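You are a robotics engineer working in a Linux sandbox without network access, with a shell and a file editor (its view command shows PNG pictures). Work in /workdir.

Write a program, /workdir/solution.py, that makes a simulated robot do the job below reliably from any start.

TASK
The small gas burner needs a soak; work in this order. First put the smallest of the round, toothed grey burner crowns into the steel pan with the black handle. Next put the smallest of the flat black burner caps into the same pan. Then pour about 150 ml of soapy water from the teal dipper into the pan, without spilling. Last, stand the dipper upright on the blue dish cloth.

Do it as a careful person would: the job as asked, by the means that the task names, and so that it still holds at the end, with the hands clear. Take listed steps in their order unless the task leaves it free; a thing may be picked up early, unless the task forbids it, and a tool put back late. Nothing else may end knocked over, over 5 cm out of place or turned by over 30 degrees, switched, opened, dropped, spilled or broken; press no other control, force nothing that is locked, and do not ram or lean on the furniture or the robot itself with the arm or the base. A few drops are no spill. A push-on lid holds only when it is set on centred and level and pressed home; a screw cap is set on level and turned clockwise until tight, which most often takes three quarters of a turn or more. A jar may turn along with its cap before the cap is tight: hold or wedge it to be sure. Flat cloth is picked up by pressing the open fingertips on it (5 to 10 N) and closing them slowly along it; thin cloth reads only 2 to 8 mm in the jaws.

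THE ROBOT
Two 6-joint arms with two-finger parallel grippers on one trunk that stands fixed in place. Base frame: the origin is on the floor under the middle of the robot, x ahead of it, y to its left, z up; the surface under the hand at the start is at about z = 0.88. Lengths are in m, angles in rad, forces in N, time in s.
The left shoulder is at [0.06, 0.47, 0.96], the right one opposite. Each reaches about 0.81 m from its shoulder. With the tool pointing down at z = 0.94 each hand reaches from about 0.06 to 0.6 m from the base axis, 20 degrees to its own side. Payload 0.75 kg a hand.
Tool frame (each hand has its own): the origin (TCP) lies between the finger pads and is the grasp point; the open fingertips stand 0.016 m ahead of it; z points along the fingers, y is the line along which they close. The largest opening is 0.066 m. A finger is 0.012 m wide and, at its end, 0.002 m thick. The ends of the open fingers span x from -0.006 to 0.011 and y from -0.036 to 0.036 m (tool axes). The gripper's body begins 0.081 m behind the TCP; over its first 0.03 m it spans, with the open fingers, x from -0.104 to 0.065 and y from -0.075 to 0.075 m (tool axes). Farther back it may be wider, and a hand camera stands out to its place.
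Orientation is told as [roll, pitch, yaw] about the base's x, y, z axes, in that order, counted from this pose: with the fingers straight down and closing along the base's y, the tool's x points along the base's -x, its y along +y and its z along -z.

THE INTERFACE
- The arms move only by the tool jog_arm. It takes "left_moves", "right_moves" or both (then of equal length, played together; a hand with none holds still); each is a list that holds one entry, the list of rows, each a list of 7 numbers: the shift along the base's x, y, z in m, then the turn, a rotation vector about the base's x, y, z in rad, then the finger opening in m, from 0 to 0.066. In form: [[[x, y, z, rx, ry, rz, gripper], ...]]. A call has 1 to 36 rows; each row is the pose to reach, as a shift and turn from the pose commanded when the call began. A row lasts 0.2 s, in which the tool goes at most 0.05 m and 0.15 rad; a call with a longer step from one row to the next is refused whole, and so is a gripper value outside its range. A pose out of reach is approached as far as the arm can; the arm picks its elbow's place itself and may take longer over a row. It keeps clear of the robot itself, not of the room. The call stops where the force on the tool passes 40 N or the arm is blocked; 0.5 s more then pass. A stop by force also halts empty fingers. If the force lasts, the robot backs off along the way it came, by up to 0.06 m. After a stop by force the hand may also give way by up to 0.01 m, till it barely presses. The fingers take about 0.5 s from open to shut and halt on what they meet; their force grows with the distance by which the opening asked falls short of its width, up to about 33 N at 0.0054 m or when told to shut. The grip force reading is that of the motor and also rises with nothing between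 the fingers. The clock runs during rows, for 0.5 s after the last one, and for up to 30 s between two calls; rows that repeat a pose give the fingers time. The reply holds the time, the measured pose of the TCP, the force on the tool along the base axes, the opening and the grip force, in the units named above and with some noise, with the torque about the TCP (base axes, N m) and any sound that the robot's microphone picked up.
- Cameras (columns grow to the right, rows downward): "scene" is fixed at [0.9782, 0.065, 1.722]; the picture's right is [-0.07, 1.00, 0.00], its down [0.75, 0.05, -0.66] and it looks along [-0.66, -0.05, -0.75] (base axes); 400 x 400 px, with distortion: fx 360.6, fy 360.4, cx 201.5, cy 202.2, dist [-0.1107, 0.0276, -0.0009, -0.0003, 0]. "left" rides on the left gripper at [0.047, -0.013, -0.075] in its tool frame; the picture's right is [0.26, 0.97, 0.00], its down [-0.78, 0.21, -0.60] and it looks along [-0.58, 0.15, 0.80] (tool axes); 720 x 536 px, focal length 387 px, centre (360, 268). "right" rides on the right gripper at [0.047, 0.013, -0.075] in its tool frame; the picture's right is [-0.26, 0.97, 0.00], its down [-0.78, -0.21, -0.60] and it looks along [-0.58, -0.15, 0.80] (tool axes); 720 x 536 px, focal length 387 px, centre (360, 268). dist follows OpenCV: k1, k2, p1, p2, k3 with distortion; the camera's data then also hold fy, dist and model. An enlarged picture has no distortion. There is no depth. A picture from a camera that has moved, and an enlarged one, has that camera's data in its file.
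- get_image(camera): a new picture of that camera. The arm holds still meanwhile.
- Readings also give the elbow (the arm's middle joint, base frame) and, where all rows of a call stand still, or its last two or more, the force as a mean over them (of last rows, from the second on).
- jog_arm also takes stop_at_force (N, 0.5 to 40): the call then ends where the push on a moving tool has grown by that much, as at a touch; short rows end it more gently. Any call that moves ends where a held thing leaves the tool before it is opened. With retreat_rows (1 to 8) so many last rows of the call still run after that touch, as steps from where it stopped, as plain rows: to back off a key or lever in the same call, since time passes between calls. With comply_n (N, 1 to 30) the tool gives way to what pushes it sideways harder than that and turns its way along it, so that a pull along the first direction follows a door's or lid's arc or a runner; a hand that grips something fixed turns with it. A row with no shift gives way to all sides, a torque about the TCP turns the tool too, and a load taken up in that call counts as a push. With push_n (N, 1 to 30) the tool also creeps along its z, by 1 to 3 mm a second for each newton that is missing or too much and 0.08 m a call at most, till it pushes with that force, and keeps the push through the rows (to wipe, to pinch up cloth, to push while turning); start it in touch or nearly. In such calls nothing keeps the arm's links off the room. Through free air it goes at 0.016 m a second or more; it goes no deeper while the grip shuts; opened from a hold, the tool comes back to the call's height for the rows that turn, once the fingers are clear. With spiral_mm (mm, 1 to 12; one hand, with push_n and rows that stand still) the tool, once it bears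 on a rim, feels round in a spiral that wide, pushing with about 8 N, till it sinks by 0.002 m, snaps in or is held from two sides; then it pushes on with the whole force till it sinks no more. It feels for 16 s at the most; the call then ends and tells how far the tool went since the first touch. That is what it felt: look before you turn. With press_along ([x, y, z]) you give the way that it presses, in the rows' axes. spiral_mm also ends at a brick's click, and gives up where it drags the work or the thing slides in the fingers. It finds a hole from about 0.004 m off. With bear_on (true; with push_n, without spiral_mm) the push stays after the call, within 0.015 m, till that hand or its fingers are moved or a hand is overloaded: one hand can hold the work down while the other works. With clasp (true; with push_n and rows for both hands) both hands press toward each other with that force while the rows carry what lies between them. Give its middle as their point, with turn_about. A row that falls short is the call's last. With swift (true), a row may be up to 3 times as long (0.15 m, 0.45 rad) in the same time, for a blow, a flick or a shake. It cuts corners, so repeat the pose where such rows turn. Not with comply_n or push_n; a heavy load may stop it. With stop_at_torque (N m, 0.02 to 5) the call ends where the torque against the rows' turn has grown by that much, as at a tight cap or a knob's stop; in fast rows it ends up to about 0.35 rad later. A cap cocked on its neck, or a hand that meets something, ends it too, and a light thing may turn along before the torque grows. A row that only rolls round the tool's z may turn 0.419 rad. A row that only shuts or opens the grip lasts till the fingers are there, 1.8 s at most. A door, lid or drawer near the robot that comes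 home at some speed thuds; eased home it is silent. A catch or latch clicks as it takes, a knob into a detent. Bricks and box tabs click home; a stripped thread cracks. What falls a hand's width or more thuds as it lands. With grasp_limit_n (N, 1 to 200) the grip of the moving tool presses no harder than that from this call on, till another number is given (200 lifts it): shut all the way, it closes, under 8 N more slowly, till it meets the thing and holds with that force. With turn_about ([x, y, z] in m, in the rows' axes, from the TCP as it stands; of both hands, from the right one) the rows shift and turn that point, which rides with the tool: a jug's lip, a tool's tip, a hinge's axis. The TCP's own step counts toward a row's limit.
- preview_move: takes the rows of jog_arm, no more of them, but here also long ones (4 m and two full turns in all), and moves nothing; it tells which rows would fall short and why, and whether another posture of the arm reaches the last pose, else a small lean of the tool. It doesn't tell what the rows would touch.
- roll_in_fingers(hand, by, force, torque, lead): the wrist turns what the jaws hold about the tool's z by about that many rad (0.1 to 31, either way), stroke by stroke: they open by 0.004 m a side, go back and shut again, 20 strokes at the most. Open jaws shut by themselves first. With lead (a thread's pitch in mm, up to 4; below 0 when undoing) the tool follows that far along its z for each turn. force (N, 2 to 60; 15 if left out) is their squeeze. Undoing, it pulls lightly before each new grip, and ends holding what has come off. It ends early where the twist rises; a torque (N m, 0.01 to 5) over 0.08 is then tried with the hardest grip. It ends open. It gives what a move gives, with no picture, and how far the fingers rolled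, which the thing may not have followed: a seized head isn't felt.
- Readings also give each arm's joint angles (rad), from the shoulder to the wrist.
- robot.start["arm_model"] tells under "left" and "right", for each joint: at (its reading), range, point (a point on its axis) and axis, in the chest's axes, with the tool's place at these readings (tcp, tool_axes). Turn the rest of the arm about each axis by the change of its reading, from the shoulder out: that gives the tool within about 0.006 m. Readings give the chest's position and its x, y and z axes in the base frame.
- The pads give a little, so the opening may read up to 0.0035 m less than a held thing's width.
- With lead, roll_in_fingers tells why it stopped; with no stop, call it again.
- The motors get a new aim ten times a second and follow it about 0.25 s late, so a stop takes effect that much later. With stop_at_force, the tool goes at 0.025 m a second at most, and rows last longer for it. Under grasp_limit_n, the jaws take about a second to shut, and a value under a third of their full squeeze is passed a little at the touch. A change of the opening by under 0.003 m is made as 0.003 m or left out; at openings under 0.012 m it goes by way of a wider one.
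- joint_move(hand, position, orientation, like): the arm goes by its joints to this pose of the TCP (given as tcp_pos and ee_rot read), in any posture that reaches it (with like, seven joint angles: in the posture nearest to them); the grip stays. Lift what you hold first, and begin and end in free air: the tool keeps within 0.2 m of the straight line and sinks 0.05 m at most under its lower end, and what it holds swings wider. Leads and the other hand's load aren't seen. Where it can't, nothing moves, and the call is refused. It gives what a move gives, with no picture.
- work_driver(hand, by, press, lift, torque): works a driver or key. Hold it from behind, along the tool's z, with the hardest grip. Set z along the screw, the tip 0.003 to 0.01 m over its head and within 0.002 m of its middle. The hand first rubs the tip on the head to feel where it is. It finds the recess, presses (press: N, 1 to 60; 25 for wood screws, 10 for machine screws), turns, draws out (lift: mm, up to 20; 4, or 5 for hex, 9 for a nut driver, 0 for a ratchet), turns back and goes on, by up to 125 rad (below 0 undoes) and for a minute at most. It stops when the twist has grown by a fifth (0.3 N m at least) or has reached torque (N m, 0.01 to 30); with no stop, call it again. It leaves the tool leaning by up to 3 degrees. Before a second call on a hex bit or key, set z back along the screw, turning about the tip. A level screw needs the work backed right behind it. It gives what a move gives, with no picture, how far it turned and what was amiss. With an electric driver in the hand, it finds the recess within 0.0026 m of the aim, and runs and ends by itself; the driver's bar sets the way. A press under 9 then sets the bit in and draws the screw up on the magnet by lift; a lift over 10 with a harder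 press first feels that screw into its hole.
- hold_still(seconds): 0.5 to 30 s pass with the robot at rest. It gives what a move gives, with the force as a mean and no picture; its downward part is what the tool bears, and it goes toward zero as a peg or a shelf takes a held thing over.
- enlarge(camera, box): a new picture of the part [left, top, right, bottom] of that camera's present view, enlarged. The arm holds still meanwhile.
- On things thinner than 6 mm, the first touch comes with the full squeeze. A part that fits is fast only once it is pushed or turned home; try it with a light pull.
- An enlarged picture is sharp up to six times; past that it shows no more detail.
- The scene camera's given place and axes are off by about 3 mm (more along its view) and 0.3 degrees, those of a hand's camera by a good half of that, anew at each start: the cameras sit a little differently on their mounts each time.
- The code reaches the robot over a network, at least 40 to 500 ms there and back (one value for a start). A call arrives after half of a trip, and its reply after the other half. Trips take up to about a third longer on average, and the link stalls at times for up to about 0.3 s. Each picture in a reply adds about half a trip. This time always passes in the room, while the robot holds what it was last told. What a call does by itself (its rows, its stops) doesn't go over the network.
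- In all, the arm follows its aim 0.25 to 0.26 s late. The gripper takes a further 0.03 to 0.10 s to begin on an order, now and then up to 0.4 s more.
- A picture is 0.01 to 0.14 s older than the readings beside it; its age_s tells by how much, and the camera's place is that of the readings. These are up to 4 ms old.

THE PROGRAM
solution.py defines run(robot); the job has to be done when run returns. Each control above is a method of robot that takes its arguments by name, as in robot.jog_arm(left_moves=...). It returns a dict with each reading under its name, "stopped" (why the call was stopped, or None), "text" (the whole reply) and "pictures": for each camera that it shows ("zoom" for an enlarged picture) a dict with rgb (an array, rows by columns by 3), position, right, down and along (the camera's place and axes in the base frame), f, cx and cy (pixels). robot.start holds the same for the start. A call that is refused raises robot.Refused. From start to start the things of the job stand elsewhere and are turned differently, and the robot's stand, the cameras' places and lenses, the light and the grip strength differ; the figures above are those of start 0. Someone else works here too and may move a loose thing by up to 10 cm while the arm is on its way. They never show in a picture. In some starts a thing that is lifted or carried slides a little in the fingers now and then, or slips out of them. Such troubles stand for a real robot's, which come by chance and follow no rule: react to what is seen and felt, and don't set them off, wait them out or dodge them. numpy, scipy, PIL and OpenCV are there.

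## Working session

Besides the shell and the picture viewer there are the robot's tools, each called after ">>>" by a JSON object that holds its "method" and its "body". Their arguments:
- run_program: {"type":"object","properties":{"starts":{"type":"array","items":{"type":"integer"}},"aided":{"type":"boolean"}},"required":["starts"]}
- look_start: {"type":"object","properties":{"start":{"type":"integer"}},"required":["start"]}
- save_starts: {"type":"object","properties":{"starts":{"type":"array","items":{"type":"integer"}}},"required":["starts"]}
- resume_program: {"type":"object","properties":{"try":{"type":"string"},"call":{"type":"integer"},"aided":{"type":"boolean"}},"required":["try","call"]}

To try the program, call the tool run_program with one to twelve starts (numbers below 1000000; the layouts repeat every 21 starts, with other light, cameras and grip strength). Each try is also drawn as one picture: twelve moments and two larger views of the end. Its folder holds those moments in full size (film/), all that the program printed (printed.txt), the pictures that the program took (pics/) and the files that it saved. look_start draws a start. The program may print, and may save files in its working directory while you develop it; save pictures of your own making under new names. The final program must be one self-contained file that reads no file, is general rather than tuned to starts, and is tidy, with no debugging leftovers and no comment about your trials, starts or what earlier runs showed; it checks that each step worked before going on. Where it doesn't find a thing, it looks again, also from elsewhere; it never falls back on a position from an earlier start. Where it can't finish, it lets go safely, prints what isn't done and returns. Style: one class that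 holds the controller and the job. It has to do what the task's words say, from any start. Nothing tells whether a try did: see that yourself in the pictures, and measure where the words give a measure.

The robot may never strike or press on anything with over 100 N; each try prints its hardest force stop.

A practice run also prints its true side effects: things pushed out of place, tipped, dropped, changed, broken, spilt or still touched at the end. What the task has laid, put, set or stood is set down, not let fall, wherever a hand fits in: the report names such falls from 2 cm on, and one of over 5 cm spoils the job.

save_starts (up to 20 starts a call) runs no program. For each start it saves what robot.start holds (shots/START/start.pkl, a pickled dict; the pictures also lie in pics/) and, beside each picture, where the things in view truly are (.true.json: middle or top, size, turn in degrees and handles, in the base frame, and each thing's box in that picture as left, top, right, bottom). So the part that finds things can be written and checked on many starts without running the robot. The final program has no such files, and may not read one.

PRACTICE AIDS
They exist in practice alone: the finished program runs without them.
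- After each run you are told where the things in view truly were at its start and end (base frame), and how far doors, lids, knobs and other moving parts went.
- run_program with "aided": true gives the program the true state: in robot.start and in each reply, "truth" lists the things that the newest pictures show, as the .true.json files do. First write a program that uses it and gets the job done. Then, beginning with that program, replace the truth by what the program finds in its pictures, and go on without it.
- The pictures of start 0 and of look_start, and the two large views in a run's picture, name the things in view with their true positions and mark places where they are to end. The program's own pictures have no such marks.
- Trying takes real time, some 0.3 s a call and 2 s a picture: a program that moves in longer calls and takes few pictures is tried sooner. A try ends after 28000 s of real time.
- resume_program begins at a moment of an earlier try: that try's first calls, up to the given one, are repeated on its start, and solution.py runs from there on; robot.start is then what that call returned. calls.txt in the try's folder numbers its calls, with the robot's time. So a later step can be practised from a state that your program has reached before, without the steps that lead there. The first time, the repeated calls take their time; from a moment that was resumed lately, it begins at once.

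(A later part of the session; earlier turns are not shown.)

```bash
cd /workdir && sed -n 680,1100p dev/main.py; cat dev/harness.py; cat dev/exp1.py
```

```text
            if not ((number or self.travel(arm, goal)) and self.move(arm, goal, 0.5, 0.003)):
                return False
            if not self.sight(arm, kind) or apart(before, self.places[kind.name]) > 0.015:
                return False
        return True

    def rise(self, arm, height=0.09):
        self.move(arm, pose(UP * height) @ self.tool(arm), 0.6)

    def holds(self, arm, kind):
        return abs(arm.gap - kind.gap) < 0.009

    def pick(self, kind):
        """One try at taking the part from the table."""
        arm = self.right
        self.grip(arm, OPEN)
        self.find(kind)
        pinch = self.plan_pinch(kind)

        def grasp(place, back=0.0):
            return pose(origin(place) + UP * back) @ pinch

        if self.close_in(arm, kind, grasp, (0.11, 0.06, kind.top + 0.012 - kind.tips)):
            goal = grasp(self.places[kind.name])
            self.move(arm, pose(UP * (kind.top + 0.008 - kind.tips)) @ goal, 0.3, 0.0012)
            self.move(arm, goal, 0.3)
            if self.tool(arm)[2, 3] - goal[2, 3] > 0.002 - min(kind.tips, 0):
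                self.move(arm, goal, 0.3)
            self.grip(arm, 0)
            if self.holds(arm, kind):
                arm.holding = kind
                self.hold = inv(self.tool(arm)) @ pose(origin(self.tool(arm) @ inv(pinch)) * [1, 1, 0] + UP * TABLE)
                del self.places[kind.name]
            else:
                self.grip(arm, OPEN)
        if self.tool(arm)[2, 3] < 1.0:
            self.rise(arm, 1.0 - self.tool(arm)[2, 3])
        return self.still_holds(kind)

    def still_holds(self, kind):
        if not self.holds(self.right, kind):
            self.right.holding = None
        return self.right.holding is kind

    def plan_setting(self, kind):
        """The tool's frame for letting a part go just over the pan's floor, beside what lies there already.
        The hand leans so that its fingers, which widen upward, stay clear of the rim."""
        arm, pan = self.right, origin(self.places['pan'])
        aside = np.arctan2(*(pan - arm.points[1])[1::-1]) + np.pi / 2
        other = self.places.get('crown') if kind is CAP else None
        directions = aside + (np.array([0, np.pi]) if other is None else np.arange(12) * np.pi / 6)
        spots = np.vstack([heading(directions) * radius for radius in (0, 0.012, 0.02, 0.026, 0.032)])
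        worth = norm(spots, axis=1) if other is None else np.minimum(norm((pan + spots - origin(other))[:, :2], axis=1), 0.057)
        leans = np.array([[x, y, 0] for x in np.arange(-4, 5) * 0.09 for y in np.arange(-4, 5) * 0.09 if np.hypot(x, y) < 0.37])
        rotations = (turn(leans)[:, None] @ turn(np.arange(18)[:, None] * UP * np.pi / 9) @ TOOL_DOWN).reshape(-1, 3, 3)
        body = np.vstack([hand(2 * kind.radius + 0.006), apply(self.hold, rings((kind.radius, kind.top - 0.012 * (kind is CROWN)), (0.01, 0), count=12))])
        turned = pose(-rotations @ origin(self.hold) * [1, 1, 0], rotations)
        turned[:, 2, 3] = TABLE + PAN.floor + 0.004 - apply(turned, body)[..., 2].min(1)
        frames = np.array([pose(pan * [1, 1, 0] + spot) @ turned for spot in spots])
        room = np.array([self.clearance(apply(row, body), ignore=['crown', 'cap'], in_pan=True) for row in frames])
        score = worth[:, None] + 2.5 * np.minimum(room, 0.005) - 0.008 * np.repeat(norm(leans, axis=1), 18)
        order = np.argsort(-score.ravel())
        for batch in np.array_split(order[:6000], 20):
            ends = frames.reshape(-1, 4, 4)[batch]
            reach = np.minimum(margin(arm, solve(arm, ends)), margin(arm, solve(arm, ends @ pose(-UP * 0.1))))
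            if reach.max() > 0.06:
                return pose(-pan) @ ends[np.argmax(reach > 0.06)]
        raise RuntimeError('the hand cannot get into the pan')

    def set_in_pan(self, kind):
        """Carries the part into the pan and lets it go there. False if it was lost on the way."""
        arm = self.right
        for _ in range(4):
            self.find(PAN)
            pan, setting = self.places['pan'], self.plan_setting(kind)
            goal = pose(origin(pan)) @ setting
            self.travel(arm, goal @ pose(-UP * 0.1))
            self.move(arm, goal @ pose(-UP * 0.085), 0.5, 0.002)
            if not self.still_holds(kind):
                return False
            if self.look_for(PAN, origin(pan), 0.12) and apart(pan, self.places['pan']) > 0.005:
                continue
            self.move(arm, goal @ pose(-UP * 0.03), 0.4, 0.002)
            self.move(arm, goal, 0.3, 0.003)
            self.grip(arm, 2 * kind.radius + 0.007)
            arm.holding = None
            self.move(arm, goal @ pose(-UP * 0.1), 0.4)
            return True
        raise RuntimeError('the pan does not stay in place')

    def lies_in_pan(self, kind):
        """Looks into the pan for the part, from another side if need be."""
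        arm = self.right
        self.grip(arm, OPEN)
        for twist in (0.0, 1.2, -1.2):
            if self.peer(arm, origin(self.places['pan']), 0.2, twist, 0.15):
                self.sight(arm, PAN)
                spread = (0.01, 0.01, 0.008, 0.15, 0.15, 0.05)
                frame = self.spot(self.hand_view(arm), kind, origin(self.places['pan']), 0.045, spread, height=TABLE + PAN.floor)
                if frame is not None:
                    self.places[kind.name] = frame
                    return True
        return False

    def put_in_pan(self, kind):
        for _ in range(6):
            if self.pick(kind) and self.set_in_pan(kind) and self.lies_in_pan(kind):
                return
        raise RuntimeError(f'the {kind.name} could not be put into the pan')

    # -------------------------------------------------------------- the dipper

    def plan_grip(self, place, back=0.0):
        """The tool's frame at the handle or `back` before it, raised and twisted no more than the joints need."""
        changes = block(0, np.arange(10) * -0.05, np.arange(-5, 6) * 0.05)
        frames = place @ pose(origin(HANDLE_GRIP), turn(changes) @ HANDLE_ROTATION) @ pose(-UP * back)
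        score = 20 * np.minimum(margin(self.left, solve(self.left, frames)), 0.05) - norm(changes, axis=1)
        return frames[np.argmax(score)]

    def take_dipper(self):
        """One try at taking the dipper by its handle and lifting it just off the table."""
        arm = self.left
        self.grip(arm, OPEN)
        self.find(DIPPER)
        if self.close_in(arm, DIPPER, self.plan_grip, (0.13, 0.085)):
            place = self.places['dipper']
            for back in (0.045, 0.0):
                self.move(arm, self.plan_grip(place, back), 0.4, 0.002)
                if self.look_for(DIPPER, origin(place), 0.12) and apart(place, self.places['dipper']) > 0.012:
                    break
            else:
                self.grip(arm, 0)
                if self.holds(arm, DIPPER):
                    arm.holding, self.hold = DIPPER, inv(self.tool(arm)) @ self.places.pop('dipper')
                    self.watch_dipper()
                    self.move(arm, pose(UP * 0.028) @ self.tool(arm), 0.15, 0.006)
                    self.hold = self.hold @ pose(GRIPPED, turn([0, -0.06, 0])) @ pose(-GRIPPED)
                    self.watch_dipper()
                    return True
                self.grip(arm, OPEN)
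        self.back_off()
        return False

    def back_off(self):
        arm = self.left
        here = self.tool(arm)
        self.move(arm, self.plan_grip(here @ inv(HANDLE_GRIP), 0.1), 0.5)

    def dipper(self):
        return self.tool(self.left) @ self.hold

    def watch_dipper(self):
        """Sees how the dipper hangs in the hand. Returns the picture, or None if it does not show that."""
        expected = self.dipper()
        view = self.zoom(apply(expected, np.array([[0.02, 0, 0.055]]))[0], 0.115)
        frame, share = fit(view, DIPPER, expected, (0.004, 0.004, 0.004, 0.06, 0.06, 0.04), 0.008, GRIPPED)
        if share < DIPPER.share:
            return None
        self.hold = inv(self.tool(self.left)) @ frame
        return view

    def room_for(self, frames):
        """How far the left arm stays from its stops, and its load from the pan, with the dipper at the frames."""
        arm, shape = self.left, frames.shape[:-2]
        angles = solve(arm, frames @ inv(self.hold)).reshape(*shape, 6)
        body = apply(frames, np.vstack([DIPPER_BODY, apply(inv(self.hold), hand(0.02)[::3])]))
        return angles, self.clearance(body, ignore=['crown', 'cap'])

    def bring(self, frames, speed):
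        arm = self.left
        return self.follow(arm, continuous(arm.angles[5], solve(arm, frames @ inv(self.hold))), speed)

    def carry(self, goal):
        """Takes the level dipper over the pan's height to the goal, by a way that the wrist can follow."""
        arm, now = self.left, self.dipper()
        start, share = np.r_[origin(now), yaw_of(now)], np.linspace(0, 1, 10)[1:, None]
        ways, detours = [], []
        for laps in (0, -np.sign(wrap(yaw_of(goal) - start[3]))):
            end = np.r_[origin(goal), start[3] + wrap(yaw_of(goal) - start[3]) + 2 * np.pi * laps]
            above = np.r_[end[:2], max(end[2], CARRY_HEIGHT), end[3]]
            for x, y, part in block((-0.1, -0.05, 0), (-0.06, 0, 0.06), (0, 0.15, 0.3)):
                stops = [start, np.r_[start[:2] + (x, y), max(start[2], CARRY_HEIGHT), start[3] + part * (end[3] - start[3])],
                         above, end]
                ways.append(np.vstack([a + share * (b - a) for a, b in zip(stops, stops[1:])]))
                detours.append(2 * np.hypot(x, y) + (0.1 + part) * abs(end[3] - start[3]) / 4)
        ways = np.array(ways)
        frames = pose(ways[..., :3], turn(ways[..., 3].reshape(-1, 1) * UP).reshape(*ways.shape[:2], 3, 3))
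        angles, room = self.room_for(frames)
        reach = margin(arm, continuous(arm.angles[5], angles))
        score = (10 * np.minimum(reach, 0.12) + 60 * np.minimum(room, 0.025))
        best = np.argmax(score.min(1) + score.mean(1) - detours)
        if reach[best].min() < -0.02 or room[best].min() < 0:
            raise RuntimeError('there is no way to carry the dipper')
        self.bring(frames[best], 0.6)

    def pouring(self, azimuth, tilts):
        """The dipper's frames with its foot just over the pan, tilted to its spout."""
        tilts = np.atleast_1d(tilts)
        heights = np.interp(tilts, (0, 0.3), (CARRY_HEIGHT, TABLE + PAN.top + 0.009))
        feet = origin(self.places['pan']) * [1, 1, 0] - FOOT_BEHIND * heading(azimuth) + heights[:, None] * UP
        return pose(feet, turn(UP * (azimuth + np.pi / 2)) @ turn(tilts[:, None] * [1, 0, 0])) @ pose(-DIPPER_FOOT)

    def plan_pour(self):
        """The direction to pour in: free of the pan's handle, easy on the arm and open to the scene camera."""
        azimuths = np.radians(np.arange(-40, 111, 10))
        frames = np.array([self.pouring(azimuth, np.arange(7) * 0.11) for azimuth in azimuths])
        angles, room = self.room_for(frames)
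        camera = np.arctan2(*(origin(self.scene.frame) - origin(self.places['pan']))[1::-1])
        score = 10 * np.minimum(margin(self.left, angles), 0.2).min(1) + 200 * np.minimum(room, 0.008).min(1)
        return azimuths[np.argmax(score - np.abs(wrap(azimuths - camera)) ** 2)]

    def gauge(self):
        """Millilitres in the level dipper, read from the water's edge on its far wall, or None."""
        for _ in range(3):
            self.wait(2.0)
            view = self.watch_dipper()
            if view is not None:
                line = water_line(view, self.dipper())
                if np.isfinite(line).sum() >= 12:
                    return water_below(0, UP * np.nanmedian(line))
        return None

    def tip(self, azimuth, tilt):
        """Tips the dipper slowly to the tilt, lets it run off and rights it."""
        arm, dry = self.left, min(0.3, tilt)
        self.bring(self.pouring(azimuth, np.linspace(0, dry, 8)), 0.5)
        self.watch_dipper()
        self.move(arm, self.pouring(azimuth, dry)[0] @ inv(self.hold), 0.3, 0.003)
        self.bring(self.pouring(azimuth, np.linspace(dry, tilt, 8)), 0.12)
        for _ in range(3):
            self.watch_dipper()
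            self.wait(2.0)
        self.bring(self.pouring(azimuth, np.linspace(tilt, dry, 8)), 0.5)
        self.wait(2.0)
        self.bring(self.pouring(azimuth, np.linspace(dry, 0, 8)), 0.5)

    def plan_standing(self, place):
        yaws = np.radians(np.arange(60, 241, 10))
        frames = pose(place, turn(yaws[:, None] * UP))[:, None] @ pose(np.array([0, 0.05, 0.115])[:, None] * UP)
        angles, room = self.room_for(frames)
        score = 2 * np.minimum(margin(self.left, angles), 0.6).min(1) + 60 * np.minimum(room, 0.03).min(1)
        return frames[np.argmax(score - 0.3 * np.abs(yaws - 2.6)), 0]

    def set_down(self, goal):
        arm = self.left
        for height in (0.02, 0.006):
            self.watch_dipper()
            self.move(arm, pose(UP * height) @ goal @ inv(self.hold), 0.3, 0.004)
        self.watch_dipper()
        self.move(arm, pose(-UP * 0.005) @ goal @ inv(self.hold), 0.12)
        self.places['dipper'] = standing(origin(self.dipper()), yaw_of(self.dipper()))
        self.grip(arm, OPEN)
        arm.holding = None
        self.back_off()

    # -------------------------------------------------------------- the job

    def survey(self):
        self.park(self.left)
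        for kind in (PAN, DIPPER, CAP, CROWN):
            self.find(kind)
        self.learn_arm(self.right, CAP, 0.15)
        if self.peer(self.right, origin(self.places['pan']), 0.2, 0.0, 0.15):
            self.sight(self.right, PAN)

    def run(self):
        self.survey()
        self.put_in_pan(CROWN)
        self.put_in_pan(CAP)
        self.park(self.right)


def run(robot):
    Soak(robot).run()


# ======== debug harness (practice only) ========
import pickle, time, traceback, functools
np.set_printoptions(precision=4, suppress=True, linewidth=200)
LOG=[]; TRUTH={}; OUT=[]
def say(*a): OUT.append(' '.join(str(x) for x in a))
def true_place(name):
    key={'pan':'milk pan','dipper':'water dipper','cap':'small burner cap','crown':'small burner crown','cloth':'dish cloth'}[name]
    t=TRUTH.get(key)
    if t is None: return np.full(3,np.nan)
    if name in('pan','dipper'):
        p=np.array(t['handles'][0])-{'pan':.16,'dipper':.135}[name]*heading(np.radians(t['yaw'])); p[2]=t['foot_top_z'][0]; return p
    return np.r_[t['centre'][:2],t.get('foot_top_z',[.88])[0]]
class Spy:
    def __init__(s,r):
        s.r=r; s.start=r.start; s.Refused=r.Refused; s.t=0; s.add('start',{},r.start)
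    def add(s,n,k,o):
        for t in o.get('truth',[]): TRUTH[t['name']]=t
        s.t=o.get('time_s',s.t)
        o=dict(o); o['pictures']={c:{**p,'rgb':None,'jpg':cv2.imencode('.png' if c=='zoom' else '.jpg',p['rgb'],[cv2.IMWRITE_JPEG_QUALITY,95])[1]} for c,p in o.get('pictures',{}).items()}
        LOG.append((n,k,o))
        x=[l for l in o.get('text','').split('\n') if not l.startswith(('left_','right_','time','chest','taken')) and 'joints allow' not in l and 'times;' not in l and l]
        if n!='start' and (x or o.get('stopped')): say('   >>',len(LOG)-1,o.get('stopped'),x)
    def __getattr__(s,n):
        def f(**k):
            o=getattr(s.r,n)(**k); s.add(n,k,o); return o
        return f
def brief(x):
    if isinstance(x,Record): return getattr(x,'name','view')
    if isinstance(x,np.ndarray) and x.shape==(4,4): return f'<{origin(x)} y{np.degrees(yaw_of(x)):.0f} l{np.degrees(lean_of(x)):.1f}>'
    if isinstance(x,np.ndarray): return str(x) if x.size<8 else '[..]'
    if isinstance(x,float): return f'{x:.4g}'
    if callable(x) or isinstance(x,list): return '.'
    return str(x)
DEPTH=[0]; STATE=[]
def trace(name,extra=None):
    if not hasattr(Soak,name): return
    f=getattr(Soak,name)
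    @functools.wraps(f)
    def g(s,*a,**k):
        DEPTH[0]+=1; n0=len(LOG); c=time.process_time()
        try: r=f(s,*a,**k)
        finally: DEPTH[0]-=1
        say(' '*DEPTH[0]+f'[{n0}-{len(LOG)-1} t{s.robot.t:.0f} c{time.process_time()-c:.1f}] {name}({", ".join(map(brief,a))}) -> {brief(r)}',extra(s,r,*a) if extra else '')
        return r
    setattr(Soak,name,g)
def err(s,kind):
    return f'err {((origin(s.places[kind.name])-true_place(kind.name))*1000).round(1)} yaw {np.degrees(yaw_of(s.places[kind.name])):.1f}' if kind.name in s.places else ''
def moved(s,r,arm,frame,*a):
    t=s.tool(arm); return f'miss {((origin(t)-origin(frame))*1000).round(1)} {np.degrees(turn_vector(t[:3,:3]@frame[:3,:3].T)).round(1)} F {LOG[-1][2].get(arm.name+"_force")} m {margin(arm,arm.angles):.2f}'
trace('move',moved); trace('travel',moved)
trace('grip',lambda s,r,arm,*a:f'gap {arm.gap} F {LOG[-1][2].get(arm.name+"_force")} z {s.tool(arm)[2,3]:.4f}')
trace('look_for',lambda s,r,k,*a:err(s,k))
trace('sight',lambda s,r,arm,k,*a:err(s,k)+f' dq {np.degrees(arm.offsets).round(1)} T {(arm.shift*1000).round(1)} m {(arm.mount_shift*1000).round(1)}')
trace('lies_in_pan',lambda s,r,k:err(s,k)+f' true rel {((true_place(k.name)-true_place("pan"))*1000).round(1)} tilt {TRUTH.get("small burner "+k.name,{}).get("tilt")} pan {true_place("pan")}')
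def held(s,*a):
    t=TRUTH.get('water dipper',{}); d=s.dipper(); H=apply(d,np.array([[.135,0,.082]]))[0]
    return f"D {brief(d)} tiltxy {np.degrees(np.arcsin(d[2,:2])).round(1)} true tilt {t.get('tilt')} yaw {t.get('yaw')} foot {t.get('foot_top_z')} low {apply(d,DIPPER_BODY)[:,2].min():.4f} dH {((H-t['handles'][0])*1000).round(1)} gap {s.left.gap}"
for n in ['watch_dipper','carry','bring']: trace(n,held)
for n in ['find_cloth','plan_pinch','plan_setting','pick','set_in_pan','take_dipper','tip','gauge','pour','stand_dipper','set_down','plan_pour','plan_standing']: trace(n)
JOGS=[]
_jog=Soak.jog
def jog(s,arm,path):
    b=(arm.angles.copy(),arm.asked.copy(),arm.slack.copy()); r=_jog(s,arm,path)
    JOGS.append((len(LOG)-1,arm.name,getattr(arm.holding,'name',None),*b,np.array(path),arm.angles.copy(),arm.asked.copy(),arm.slack.copy())); return r
Soak.jog=jog
_fit=fit
def fit(view,kind,frame,*a):
    r=_fit(view,kind,frame,*a)
    say(' '*DEPTH[0]+f' . fit {kind.name} pic {len(LOG)-1} {brief(r[0])} share {r[1]:.2f}')
    STATE.append((len(LOG)-1,kind.name,view.frame.copy(),frame,r[0],r[1]))
    return r
def run(robot):
    spy=Spy(robot); s=None
    try:
        s=Soak(spy); (experiment if 'experiment' in globals() else Soak.run)(s)
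    except Exception: say(traceback.format_exc()); print(traceback.format_exc()[-300:])
    finally:
        open('trace.txt','w').write('\n'.join(OUT)+'\n')
        pickle.dump(LOG,open('log.pkl','wb')); pickle.dump(STATE,open('fits.pkl','wb')); pickle.dump(JOGS,open('jogs.pkl','wb'))

def standing_gauge(s,tag):
    s.look_for(DIPPER,origin(s.places['dipper']),0.02)
    view=s.zoom(origin(s.places['dipper'])+UP*.055,0.1)
    f,sh=fit(view,DIPPER,s.places['dipper'],(.004,.004,.002,.01,.01,.03),.003)
    line=water_line(view,f); say(tag,'standing',np.isfinite(line).sum(),np.nanpercentile(line,[10,25,50,75,90])*1000,water_below(0,UP*np.nanmedian(line)))
def experiment(s):
    s.park(s.left); s.park(s.right)
    s.find(DIPPER); s.range_scene(); say('scene shift',s.scene_shift); s.find(DIPPER); s.find(PAN)
    standing_gauge(s,'before')
    s.learn_arm(s.left,DIPPER,0.17)
    assert s.take_dipper()
    s.find(PAN); az=s.plan_pour(); s.carry(s.pouring(az,0)[0])
    v0=s.gauge()
    for tilt in np.radians([26,29,32]):
        s.look_for(PAN,origin(s.places['pan']),.12)
        s.tip(az,tilt); say('poured',v0-s.gauge())
    g=s.plan_standing(s.find_cloth()); say('cloth',true_place('cloth'))
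    s.carry(pose(UP*.05)@g); s.gauge(); s.set_down(g); s.park(s.left)
    standing_gauge(s,'after')
    s.zoom(origin(s.places['pan'])+UP*.03,.12)
```

```bash
cd /workdir && ls runs | tail -20; cat dev/ed.py dev/off.py dev/t7.py dev/dbg.py; grep -v 'fit ' runs/013_start6/trace.txt | sed 's/  */ /g' | cut -c1-200 | tail -90
```

```text
010_start21
010_start22
010_start23
010_start24
010_start25
010_start26
010_start27
010_start28
010_start29
010_start30
010_start31
010_start32
011_start42
011_start43
012_start0
012_start26
013_start12
013_start20
013_start6
014_start1
def edit(*pairs,path='/workdir/dev/main.py'):
    s=open(path).read()
    for a,b in pairs:
        assert s.count(a)==1,(s.count(a),a)
        s=s.replace(a,b)
    open(path,'w').write(s)
def swap(start,end,new,path='/workdir/dev/main.py'):
    s=open(path).read(); assert s.count(start)==1,(s.count(start),start)
    a=s.index(start); b=s.index(end,a+1)
    open(path,'w').write(s[:a]+new+s[b:])
from dbg import *
import main as M
from main import *
class Fake:
    def __init__(s,st): s.start=st
def soak(k):
    st,T=shot(k); s=Soak(Fake(st))
    for n in ('pan','dipper'): s.places[n]=standing(*T[n])
    return s,T
from off import *
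import time
for k in range(21):
    s,T=soak(k); a=s.left; D=s.places.pop('dipper'); t0=time.time()
    m=lambda F: margin(a,solve(a,F))[0]
    gs=[s.plan_grip(D,b) for b in (.13,.085,.045,0)]
    dev=[round(norm(turn_vector((inv(D@HANDLE_GRIP)@g)[:3,:3])),2) for g in gs]
    s.hold=inv(gs[-1])@D@pose(GRIPPED, turn([0, -0.07, 0])) @ pose(-GRIPPED)
    a.angles=solve(a,pose(UP*.028)@gs[-1])[0]
    out=[]
    def bring(fr,sp):
        q=continuous(a.angles[5],solve(a,fr@inv(s.hold))); a.angles=q[-1]
        out.append(f'via {(origin(fr[8])-origin(D)).round(2)} m {margin(a,q).min():.2f} room {s.room_for(fr)[1].min():.3f}')
    s.bring=bring
    try:
        az=s.plan_pour(); s.carry(s.pouring(az,0)[0])
        q,r=s.room_for(s.pouring(az,np.arange(7)*.1))
        g=s.plan_standing(T['cloth'][0]); D=s.dipper(); s.carry(pose(UP*.04)@g)
        print(k,dev,np.round([m(g) for g in gs],2),'az',round(np.degrees(az)),f'm {margin(a,q).min():.2f} r {r.min():.4f}','cloth',round(np.degrees(yaw_of(g))),out,f'{time.time()-t0:.1f}s')
    except RuntimeError as e: print(k,e,out)
import pickle,glob,json,sys
sys.path.insert(0,'/workdir/dev')
import numpy as np,cv2
np.set_printoptions(precision=4,suppress=True,linewidth=180)
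def logs(pat):
    for f in sorted(glob.glob(f'/workdir/runs/{pat}/log.pkl')): yield f.split('/')[-2],pickle.load(open(f,'rb'))
def tile(ims,cols,out='/tmp/m.png',w=None):
    if w: ims=[cv2.resize(i,(w,i.shape[0]*w//i.shape[1]),interpolation=cv2.INTER_AREA) for i in ims]
    h=max(i.shape[0] for i in ims); w=max(i.shape[1] for i in ims); rows=(len(ims)+cols-1)//cols
    W=np.zeros((h*rows,w*cols,3),np.uint8)
    for k,i in enumerate(ims):
        if i.ndim==2: i=np.dstack([i]*3)
        W[k//cols*h:k//cols*h+i.shape[0],k%cols*w:k%cols*w+i.shape[1]]=i
    cv2.imwrite(out,W[...,::-1])
def dots(im,uv,col,k=1):
    for u in np.reshape(uv,(-1,2)):
        if np.all(np.abs(u)<5000): cv2.circle(im,(int(u[0]*k),int(u[1]*k)),1,col,-1)
def label(im,t,row=0): cv2.putText(im,str(t),(3,14+16*row),0,.5,(255,0,0),1)
def hd(a): return np.array([np.cos(a),np.sin(a),0])
def true_things(truth):
    T={t['name']:t for t in truth}; o={}
    for n,k,d in [('milk pan','pan',.16),('water dipper','dipper',.135)]:
        if n in T:
            t=T[n]; y=np.radians(t['yaw']); P=np.array(t['handles'][0])-d*hd(y); P[2]=.88; o[k]=(P,y)
    for n,k in [('small burner cap','cap'),('small burner crown','crown'),('dish cloth','cloth')]:
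        if n in T: P=np.array(T[n]['centre']); P[2]=.88; o[k]=(P,0.)
    return o
def shot(s):
    st=pickle.load(open(f'/workdir/shots/{s}/start.pkl','rb'))
    return st,true_things(json.load(open(f'/workdir/shots/{s}/pics/000_scene.true.json'))['things'])
def unpack(p):
    if p.get('rgb') is None: p=dict(p,rgb=cv2.imdecode(p['jpg'],1))
    return p
before standing 69 [55.9973 57.5344 58.2393 59.9988 61.5905] 642.6637190401921
[11-11 t16 c0.0] travel(left, <[0.1927 0.3763 1.1661] y145 l11.5>) -> True miss [-1.1 0.4 1.7] [-0.4 -0.3 0.1] F [5.7, -1.3, 7.0] m 0.28
[12-12 t16 c0.1] sight(left, dipper) -> True err [-9.1 2.2 -0.3] yaw -12.9 dq [-0.1 -0.3 -0.4 2.5 0.6 0.2] T [-2.3 5.1 1.7] m [ 0.1 0. -0.2]
[13-13 t22 c0.0] travel(left, <[0.1888 0.3377 1.1115] y-150 l22.9>) -> True miss [-3.5 0. -0.1] [ 0.1 -1.3 -0.3] F [4.8, -4.3, 9.5] m 0.65
[14-14 t22 c0.1] sight(left, dipper) -> True err [-8.1 2.6 0.1] yaw -12.7 dq [-0.1 -0.2 -0.3 2.7 0.3 0.5] T [-4.3 6.9 1.7] m [ 0.2 0.5 -0.3]
[15-16 t32 c0.0] travel(left, <[0.2675 0.3747 1.149 ] y82 l5.7>) -> True miss [ 1. -0.3 -0.1] [0.8 1.1 0.1] F [-8.3, 2.1, -11.0] m 0.32
[17-17 t32 c0.1] sight(left, dipper) -> True err [-9.5 3.3 0.8] yaw -12.6 dq [-0.1 0.1 -0.4 3. 0. 0.4] T [-4.2 8.7 1.4] m [ 0.2 0.5 -0.3]
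 [18-18 t34 c0.0] grip(left, 0.066) -> None gap 0.066 F [-6.3, 2.4, -9.8] z 1.1486
 [19-19 t34 c0.1] look_for(dipper, [0.275 0.3191 0.8808], 0.03) -> True err [-9.7 2.3 -0. ] yaw -11.5
 [20-20 t40 c0.0] travel(left, <[0.419 0.2947 1.0554] y-6 l22.9>) -> True miss [-2.1 -2.2 -2.1] [ 1.7 -0.5 0. ] F [4.6, -2.0, 6.2] m 0.06
 [21-21 t42 c0.0] move(left, <[0.419 0.2947 1.0554] y-6 l22.9>, 0.5, 0.003) -> True miss [-0.4 -0.2 -0.3] [ 0.3 0.2 -0.1] F [-19.1, 7.7, -9.9] m 0.05
 [22-22 t42 c0.1] sight(left, dipper) -> True err [-8.8 2.3 0.4] yaw -11.9 dq [-0.1 0.3 -0.4 2.7 -0.1 0.9] T [-6.3 8.1 1.5] m [ 0. 0.6 -0.3]
 [23-23 t44 c0.0] move(left, <[0.4091 0.29 1.0107] y-12 l28.6>, 0.5, 0.003) -> True miss [-0.4 1.5 -0.6] [-0.1 -0.3 -0. ] F [4.9, -1.9, 6.5] m 0.05
 [24-24 t44 c0.1] sight(left, dipper) -> True err [-8.7 2.3 0.2] yaw -11.6 dq [-0.1 0.4 -0.4 2.7 -0.1 1. ] T [-6.8 8. 1.7] m [-0. 0.7 -0.3]
 [25-26 t49 c0.0] move(left, <[0.3908 0.2955 0.9754] y-9 l28.6>, 0.4, 0.002) -> True miss [ 0.4 0.1 -0.5] [0.1 0.1 0.2] F [-0.4, -0.3, -5.4] m 0.09
 [27-27 t49 c0.1] look_for(dipper, [0.2758 0.3181 0.8802], 0.12) -> True err [-9.9 2.7 0. ] yaw -11.9
 [28-28 t51 c0.0] move(left, <[0.3694 0.2988 0.9359] y-9 l28.6>, 0.4, 0.002) -> True miss [0.5 0.1 1.3] [-0.2 -0.1 0.3] F [16.9, -7.7, 0.3] m 0.08
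 [29-29 t51 c0.1] look_for(dipper, [0.2758 0.3181 0.8802], 0.12) -> True err [-9.9 2.8 0. ] yaw -12.3
 [30-30 t53 c0.0] grip(left, 0) -> None gap 0.0189 F [12.6, -5.0, 0.1] z 0.9371
 [31-31 t53 c0.0] watch_dipper() -> view D <[0.2735 0.3194 0.8786] y-12 l0.8> tiltxy [-0.5 0.6] true tilt 0 yaw -11.0 foot [0.88, 0.971] low 0.8779 dH [-10.9 -0.5 -2.5] gap 0.0189
 [32-32 t57 c0.0] move(left, <[0.3693 0.2991 0.9651] y-9 l28.3>, 0.15, 0.006) -> True miss [ 1.5 -0.3 -4.6] [0.3 0.3 0.1] F [0.5, -0.1, -14.4] m 0.09
 [33-33 t57 c0.1] watch_dipper() -> view D <[0.2798 0.3182 0.8958] y-11 l3.2> tiltxy [2.7 1.8] true tilt 4 yaw -10.0 foot [0.891, 1.003] low 0.8927 dH [-10.2 -1.1 -4. ] gap 0.0186
[18-33 t57 c0.7] take_dipper() -> True 
[34-34 t57 c0.1] look_for(pan, [0.4318 0.0421 0.88 ], 0.03) -> True err [-7.5 1.6 -0. ] yaw -0.4
[35-34 t57 c0.0] plan_pour() -> -0.1745 
 [35-36 t69 c0.0] bring([..], 0.6) -> True D <[0.3401 0.0609 0.9951] y80 l0.7> tiltxy [-0.5 0.4] true tilt 7 yaw 81.0 foot [0.97, 1.097] low 0.9945 dH [-8.2 -2.7 -1.1] gap 0.0198
[35-36 t69 c0.2] carry(<[0.3419 0.0576 0.995 ] y80 l0.0>) -> None D <[0.3401 0.0609 0.9951] y80 l0.7> tiltxy [-0.5 0.4] true tilt 7 yaw 81.0 foot [0.97, 1.097] low 0.9945 dH [-8.2 -2.7 -1.1] gap 0.019
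 [38-38 t72 c0.1] watch_dipper() -> view D <[0.3399 0.0756 0.9809] y80 l7.3> tiltxy [6.4 3.5] true tilt 7 yaw 81.0 foot [0.97, 1.098] low 0.9738 dH [-7.2 1. -0.7] gap 0.0198
[37-38 t72 c0.1] gauge() -> 631.6 
[39-39 t72 c0.1] look_for(pan, [0.4325 0.0416 0.88 ], 0.12) -> True err [-8.2 2.3 -0. ] yaw 2.7
 [40-40 t76 c0.0] bring([..], 0.5) -> True D <[0.345 0.058 0.9795] y81 l16.7> tiltxy [ 0.3 16.7] true tilt 16 yaw 81.0 foot [0.957, 1.09] low 0.9634 dH [-7.6 1.9 -1.3] gap 0.0198
 [41-41 t76 c0.1] watch_dipper() -> view D <[0.3452 0.0572 0.9814] y81 l16.9> tiltxy [-0.2 16.9] true tilt 16 yaw 81.0 foot [0.957, 1.09] low 0.9652 dH [-7.4 1.8 -0.5] gap 0.0198
 [42-42 t78 c0.0] move(left, <[0.3762 0.1429 1.0377] y92 l39.0>, 0.3, 0.003) -> True miss [ 0.6 -0.4 0.7] [-0.1 -0. 0.3] F [-15.3, 7.2, -11.0] m 0.73
 [43-43 t84 c0.0] bring([..], 0.12) -> True D <[0.3479 0.0561 0.9846] y80 l25.9> tiltxy [-0.1 25.9] true tilt 25 yaw 80.0 foot [0.947, 1.099] low 0.9601 dH [-7.2 1.3 0.1] gap 0.0201
 [44-44 t84 c0.1] watch_dipper() -> view D <[0.3496 0.0535 0.9867] y81 l25.6> tiltxy [-1.2 25.5] true tilt 25 yaw 80.0 foot [0.947, 1.099] low 0.9626 dH [-7. 0.7 -0. ] gap 0.0201
 [46-46 t86 c0.1] watch_dipper() -> view D <[0.3499 0.0533 0.9871] y81 l25.6> tiltxy [-1.1 25.5] true tilt 25 yaw 80.0 foot [0.948, 1.1] low 0.9630 dH [-7.8 0.5 -0.6] gap 0.0201
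 [48-48 t89 c0.1] watch_dipper() -> view D <[0.3502 0.053 0.9876] y81 l25.6> tiltxy [-1.3 25.6] true tilt 25 yaw 80.0 foot [0.948, 1.1] low 0.9634 dH [-7.4 0.4 -0.6] gap 0.0198
 [50-50 t94 c0.0] bring([..], 0.5) -> True D <[0.3421 0.059 0.9715] y80 l18.0> tiltxy [ 0.2 17.9] true tilt 18 yaw 79.0 foot [0.94, 1.083] low 0.9543 dH [-6.8 0.9 0.1] gap 0.0198
 [52-52 t100 c0.0] bring([..], 0.5) -> True D <[0.3397 0.0593 0.999 ] y79 l0.3> tiltxy [-0.2 -0.3] true tilt 2 yaw 79.0 foot [0.99, 1.092] low 0.9987 dH [-6. 1.1 1.6] gap 0.0198
[40-52 t100 c0.4] tip(-0.1745, 0.4538) -> None 
 [54-54 t103 c0.1] watch_dipper() -> view D <[0.3383 0.0637 0.9919] y79 l2.5> tiltxy [2.5 0.4] true tilt 2 yaw 79.0 foot [0.99, 1.092] low 0.9894 dH [-6.3 1.4 0.6] gap 0.0198
[53-54 t103 c0.1] gauge() -> 608.5 
poured 23.086028220727712
[55-55 t103 c0.1] look_for(pan, [0.4318 0.0423 0.88 ], 0.12) -> True err [-8.2 1.8 -0. ] yaw 1.2
 [56-56 t107 c0.0] bring([..], 0.5) -> True D <[0.344 0.0556 0.9796] y81 l16.8> tiltxy [ 0.2 16.8] true tilt 16 yaw 81.0 foot [0.956, 1.09] low 0.9635 dH [-7.8 0.7 -0.4] gap 0.0201
 [57-57 t107 c0.1] watch_dipper() -> view D <[0.3465 0.0546 0.9817] y81 l16.5> tiltxy [-0.5 16.4] true tilt 16 yaw 81.0 foot [0.956, 1.09] low 0.9659 dH [-6.9 1.1 0.2] gap 0.0201
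 [58-58 t108 c0.0] move(left, <[0.3755 0.1425 1.0382] y92 l39.4>, 0.3, 0.003) -> True miss [ 0.6 0.3 -1.7] [0.1 0.3 0.1] F [-16.5, 8.8, -11.8] m 0.73
 [59-59 t116 c0.0] bring([..], 0.12) -> True D <[0.3482 0.054 0.9885] y80 l28.8> tiltxy [-0.1 28.8] true tilt 28 yaw 81.0 foot [0.948, 1.105] low 0.9615 dH [-7.4 1.7 -0.8] gap 0.0201
 [60-60 t116 c0.1] watch_dipper() -> view D <[0.3502 0.051 0.9917] y81 l28.6> tiltxy [-1.5 28.6] true tilt 28 yaw 81.0 foot [0.948, 1.105] low 0.9650 dH [-7.1 1.2 -0.8] gap 0.0201
 [62-62 t118 c0.1] watch_dipper() -> view D <[0.3507 0.0504 0.9926] y81 l28.6> tiltxy [-1.8 28.6] true tilt 28 yaw 81.0 foot [0.948, 1.106] low 0.9658 dH [-6.3 1. -0.8] gap 0.0201
 [64-64 t121 c0.0] watch_dipper() -> view D <[0.351 0.0503 0.9928] y81 l28.6> tiltxy [-1.8 28.6] true tilt 28 yaw 81.0 foot [0.948, 1.106] low 0.9660 dH [-7.3 1. -0.6] gap 0.0201
 [66-66 t127 c0.0] bring([..], 0.5) -> True D <[0.3419 0.0592 0.9725] y79 l18.1> tiltxy [ 0.4 18.1] true tilt 18 yaw 79.0 foot [0.94, 1.086] low 0.9551 dH [-7.2 0.5 -0.6] gap 0.0201
 [68-68 t133 c0.0] bring([..], 0.5) -> True D <[0.3399 0.0592 0.9977] y79 l0.5> tiltxy [-0.1 -0.5] true tilt 2 yaw 80.0 foot [0.987, 1.092] low 0.9972 dH [-6. 0.2 0.5] gap 0.0198
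[56-68 t133 c0.3] tip(-0.1745, 0.5061) -> None 
 [70-70 t135 c0.1] watch_dipper() -> view D <[0.3387 0.0646 0.9901] y79 l2.9> tiltxy [2.9 0.1] true tilt 3 yaw 80.0 foot [0.987, 1.092] low 0.9873 dH [-6.5 1. -0.3] gap 0.0198
[69-70 t135 c0.1] gauge() -> 538.1 
poured 93.47686328958764
[71-71 t135 c0.1] look_for(pan, [0.4318 0.0418 0.88 ], 0.12) -> True err [-8.2 2.1 -0. ] yaw 4.7
 [72-72 t139 c0.0] bring([..], 0.5) -> True D <[0.345 0.0571 0.9799] y81 l17.0> tiltxy [-0. 17.] true tilt 16 yaw 81.0 foot [0.956, 1.091] low 0.9635 dH [-6.8 1.5 -0.7] gap 0.0201
 [73-73 t139 c0.1] watch_dipper() -> view D <[0.3465 0.0551 0.9829] y81 l16.6> tiltxy [-0.9 16.5] true tilt 16 yaw 81.0 foot [0.956, 1.091] low 0.9669 dH [-6.5 1.1 0.4] gap 0.0201
 [74-74 t141 c0.0] move(left, <[0.3756 0.1431 1.0377] y92 l39.4>, 0.3, 0.003) -> True miss [ 0.8 0.4 -0.1] [0.1 0. 0. ] F [-14.4, 8.0, -9.3] m 0.73
 [75-76 t151 c0.0] bring([..], 0.12) -> True D <[0.3496 0.0556 0.9901] y80 l32.2> tiltxy [-0.1 32.2] true tilt 32 yaw 81.0 foot [0.945, 1.108] low 0.9602 dH [-7.4 1.4 -0.9] gap 0.0201
 [77-77 t151 c0.1] watch_dipper() -> view D <[0.3518 0.0518 0.9935] y81 l31.9> tiltxy [-2. 31.8] true tilt 32 yaw 81.0 foot [0.945, 1.108] low 0.9640 dH [-7.4 0.8 -1.5] gap 0.0201
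 [79-79 t154 c0.1] watch_dipper() -> view D <[0.3522 0.0514 0.994 ] y81 l31.9> tiltxy [-2.2 31.8] true tilt 32 yaw 81.0 foot [0.945, 1.108] low 0.9645 dH [-7. 0.7 -1.4] gap 0.0201
 [81-81 t156 c0.0] watch_dipper() -> view D <[0.3524 0.0515 0.9939] y81 l31.8> tiltxy [-2. 31.7] true tilt 32 yaw 81.0 foot [0.945, 1.108] low 0.9644 dH [-7.2 0.7 -1.2] gap 0.0201
 [83-83 t162 c0.0] bring([..], 0.5) -> True D <[0.3429 0.0589 0.9743] y79 l17.8> tiltxy [ 0.3 17.8] true tilt 18 yaw 79.0 foot [0.94, 1.087] low 0.9572 dH [-6.5 0.5 0. ] gap 0.0201
 [85-85 t168 c0.0] bring([..], 0.5) -> True D <[0.3407 0.0596 0.9991] y80 l0.6> tiltxy [-0.2 -0.5] true tilt 2 yaw 80.0 foot [0.988, 1.092] low 0.9986 dH [-5.5 0.7 1.8] gap 0.0198
[72-85 t168 c0.4] tip(-0.1745, 0.5585) -> None 
 [87-87 t171 c0.0] watch_dipper() -> view D <[0.3391 0.0649 0.9909] y79 l2.9> tiltxy [2.9 0.4] true tilt 2 yaw 80.0 foot [0.988, 1.092] low 0.9881 dH [-6.1 1.2 0.6] gap 0.0198
[86-87 t171 c0.0] gauge() -> 461.7 
poured 169.86141116989393
[88-88 t171 c0.0] find_cloth() -> [0.6205 0.213 0.88 ] 
[89-88 t171 c0.0] plan_standing([0.6205 0.213 0.88 ]) -> <[0.6205 0.213 0.88 ] y150 l0.0> 
cloth [0.628 0.213 0.88 ]
 [89-90 t183 c0.0] bring([..], 0.6) -> True D <[0.6186 0.206 0.9336] y149 l1.3> tiltxy [-1.1 0.6] true tilt 2 yaw 150.0 foot [0.93, 1.03] low 0.9324 dH [-6.4 2.5 -1. ] gap 0.0198
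[89-90 t183 c0.2] carry(<[0.6205 0.213 0.93 ] y150 l0.0>) -> None D <[0.6186 0.206 0.9336] y149 l1.3> tiltxy [-1.1 0.6] true tilt 2 yaw 150.0 foot [0.93, 1.03] low 0.9324 dH [-6.4 2.5 -1. ] gap 0.0198
 [92-92 t185 c0.0] watch_dipper() -> view D <[0.6184 0.2074 0.9339] y148 l1.4> tiltxy [-1.2 -0.6] true tilt 2 yaw 150.0 foot [0.929, 1.029] low 0.9325 dH [-6.3 4.7 -0.1] gap 0.0198
[91-92 t185 c0.0] gauge() -> 448.7 
 [93-93 t185 c0.0] watch_dipper() -> view D <[0.6184 0.2075 0.9337] y148 l1.4> tiltxy [-1.2 -0.7] true tilt 2 yaw 150.0 foot [0.929, 1.029] low 0.9324 dH [-6.2 4.9 -0.2] gap 0.0198
 [94-94 t188 c0.0] move(left, <[0.5423 0.2541 0.9633] y151 l39.4>, 0.3, 0.004) -> True miss [-1.1 -1.2 -0.1] [-0.2 -0.3 -0.3] F [-0.1, -0.3, 3.9] m 0.88
 [95-95 t188 c0.0] watch_dipper() -> view D <[0.6192 0.2115 0.9005] y150 l0.3> tiltxy [-0.3 -0. ] true tilt 1 yaw 151.0 foot [0.899, 0.995] low 0.9001 dH [-6.7 4.9 -0.3] gap 0.0198
 [96-96 t190 c0.0] move(left, <[0.5425 0.2537 0.9493] y151 l39.4>, 0.3, 0.004) -> True miss [ 0.5 -0.4 0.2] [0. 0. 0.2] F [2.2, -2.4, 3.5] m 0.85
 [97-97 t190 c0.0] watch_dipper() -> view D <[0.6206 0.2131 0.8865] y150 l0.1> tiltxy [ 0.1 -0.1] true tilt 1 yaw 151.0 foot [0.886, 0.981] low 0.8864 dH [-5.8 6.3 -0.3] gap 0.0198
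 [98-98 t192 c0.0] move(left, <[0.5426 0.2526 0.9378] y152 l39.5>, 0.12) -> True miss [0.7 0.5 3.4] [-0.3 -0.5 -0.3] F [2.5, -1.2, 5.5] m 0.84
 [99-99 t194 c0.0] grip(left, 0.066) -> None gap 0.0657 F [-6.1, 3.8, 1.0] z 0.9413
 [100-100 t198 c0.0] move(left, <[0.4827 0.275 1.0179] y152 l40.0>, 0.5) -> True miss [3.2 0.8 4.9] [-0.5 -0.2 0.1] F [13.0, -6.2, -1.1] m 1.13
[93-100 t198 c0.2] set_down(<[0.6205 0.213 0.88 ] y150 l0.0>) -> None 
[101-101 t203 c0.0] travel(left, <[0.26 0.4702 1.13 ] y180 l0.0>) -> True miss [ 0.4 11.8 6.8] [ 2.8 -1.2 4. ] F [7.3, -2.0, 4.7] m 0.28
[102-102 t203 c0.1] look_for(dipper, [0.6215 0.2128 0.88 ], 0.02) -> True err [-8.4 1.8 -0. ] yaw 151.4
after standing 47 [41.0844 42.4439 44.1202 45.2661 46.3045] 459.64060352240944
```

```bash
cd /workdir && grep -H '>>' runs/01*/trace.txt | cut -c1-260 | head -50
```

```text
runs/011_start42/trace.txt:   >> 78 None ['right hand out of reach, approached as far as the arm can: row 17 (row 17: the arm is stretched; short by 0.006 m and 0.087 rad)']
runs/013_start12/trace.txt:   >> 37 stopped in row 22 (left hand): the force on the tool passed its limit at 40 N (the readings are from after the stop); the commanded pose is now the measured one ['stops so far: 1, the hardest at 40 N', 'stopped in row 22 (le
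runs/013_start12/trace.txt:   >> 38 None ['stops so far: 1, the hardest at 40 N']
runs/013_start12/trace.txt:   >> 41 stopped in row 4 (left hand): the force on the tool passed its limit at 40 N (the readings are from after the stop); the commanded pose is now the measured one ['stops so far: 2, the hardest at 40 N', 'stopped in row 4 (left
runs/013_start12/trace.txt:   >> 43 stopped in row 7 (left hand): the force on the tool passed its limit at 40 N (the readings are from after the stop); the commanded pose is now the measured one ['stops so far: 3, the hardest at 40 N', 'stopped in row 7 (left
runs/013_start12/trace.txt:   >> 44 None ['stops so far: 3, the hardest at 40 N']
runs/013_start12/trace.txt:   >> 45 None ['stops so far: 3, the hardest at 40 N']
runs/013_start12/trace.txt:   >> 47 None ['stops so far: 3, the hardest at 40 N']
runs/013_start12/trace.txt:   >> 49 None ['stops so far: 3, the hardest at 40 N']
runs/013_start12/trace.txt:   >> 51 None ['stops so far: 3, the hardest at 40 N']
runs/013_start12/trace.txt:   >> 52 None ['stops so far: 3, the hardest at 40 N']
runs/013_start12/trace.txt:   >> 53 None ['stops so far: 3, the hardest at 40 N']
runs/013_start12/trace.txt:   >> 54 stopped in row 13 (left hand): the force on the tool passed its limit at 40 N (the readings are from after the stop); the commanded pose is now the measured one ['stops so far: 4, the hardest at 40 N', 'stopped in row 13 (le
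runs/013_start12/trace.txt:   >> 55 None ['stops so far: 4, the hardest at 40 N']
runs/013_start12/trace.txt:   >> 58 stopped in row 6 (left hand): the force on the tool passed its limit at 40 N (the readings are from after the stop); the commanded pose is now the measured one ['stops so far: 5, the hardest at 40 N', 'stopped in row 6 (left
runs/013_start12/trace.txt:   >> 60 stopped in row 6 (left hand): the force on the tool passed its limit at 40 N (the readings are from after the stop); the commanded pose is now the measured one ['stops so far: 6, the hardest at 40 N', 'stopped in row 6 (left
runs/013_start12/trace.txt:   >> 61 None ['stops so far: 6, the hardest at 40 N']
runs/013_start12/trace.txt:   >> 62 None ['stops so far: 6, the hardest at 40 N']
runs/013_start12/trace.txt:   >> 63 None ['stops so far: 6, the hardest at 40 N']
runs/013_start12/trace.txt:   >> 65 None ['stops so far: 6, the hardest at 40 N']
runs/013_start12/trace.txt:   >> 67 None ['stops so far: 6, the hardest at 40 N']
runs/013_start12/trace.txt:   >> 69 None ['stops so far: 6, the hardest at 40 N']
runs/013_start12/trace.txt:   >> 70 None ['stops so far: 6, the hardest at 40 N']
runs/013_start12/trace.txt:   >> 71 None ['stops so far: 6, the hardest at 40 N']
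runs/013_start12/trace.txt:   >> 72 stopped in row 15 (left hand): the force on the tool passed its limit at 40 N (the readings are from after the stop); the commanded pose is now the measured one ['stops so far: 7, the hardest at 40 N', 'stopped in row 15 (le
runs/013_start12/trace.txt:   >> 73 None ['stops so far: 7, the hardest at 40 N']
runs/013_start12/trace.txt:   >> 76 stopped in row 5 (left hand): the force on the tool passed its limit at 40 N (the readings are from after the stop); the commanded pose is now the measured one ['stops so far: 8, the hardest at 40 N', 'stopped in row 5 (left
runs/013_start12/trace.txt:   >> 78 None ['stops so far: 8, the hardest at 40 N']
runs/013_start12/trace.txt:   >> 79 None ['stops so far: 8, the hardest at 40 N']
runs/013_start12/trace.txt:   >> 80 None ['stops so far: 8, the hardest at 40 N']
runs/013_start12/trace.txt:   >> 81 None ['stops so far: 8, the hardest at 40 N']
runs/013_start12/trace.txt:   >> 82 None ['stops so far: 8, the hardest at 40 N']
runs/013_start12/trace.txt:   >> 84 None ['stops so far: 8, the hardest at 40 N']
runs/013_start12/trace.txt:   >> 86 None ['stops so far: 8, the hardest at 40 N']
runs/013_start12/trace.txt:   >> 88 None ['stops so far: 8, the hardest at 40 N']
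runs/013_start12/trace.txt:   >> 89 None ['stops so far: 8, the hardest at 40 N']
runs/013_start12/trace.txt:   >> 90 None ['stops so far: 8, the hardest at 40 N']
runs/013_start12/trace.txt:   >> 91 None ['stops so far: 8, the hardest at 40 N']
runs/013_start12/trace.txt:   >> 92 None ['stops so far: 8, the hardest at 40 N']
runs/013_start12/trace.txt:   >> 95 stopped in row 6 (left hand): the force on the tool passed its limit at 40 N (the readings are from after the stop); the commanded pose is now the measured one ['stops so far: 9, the hardest at 40 N', 'stopped in row 6 (left
runs/013_start12/trace.txt:   >> 96 None ['stops so far: 9, the hardest at 40 N']
runs/013_start12/trace.txt:   >> 99 None ['stops so far: 9, the hardest at 40 N']
runs/013_start12/trace.txt:   >> 100 None ['stops so far: 9, the hardest at 40 N']
runs/013_start12/trace.txt:   >> 101 None ['stops so far: 9, the hardest at 40 N']
runs/013_start12/trace.txt:   >> 102 None ['stops so far: 9, the hardest at 40 N']
runs/013_start12/trace.txt:   >> 104 None ['stops so far: 9, the hardest at 40 N']
runs/013_start12/trace.txt:   >> 106 None ['stops so far: 9, the hardest at 40 N']
runs/013_start12/trace.txt:   >> 107 None ['stops so far: 9, the hardest at 40 N']
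runs/013_start12/trace.txt:   >> 108 None ['stops so far: 9, the hardest at 40 N']
runs/013_start12/trace.txt:   >> 109 None ['stops so far: 9, the hardest at 40 N']
```

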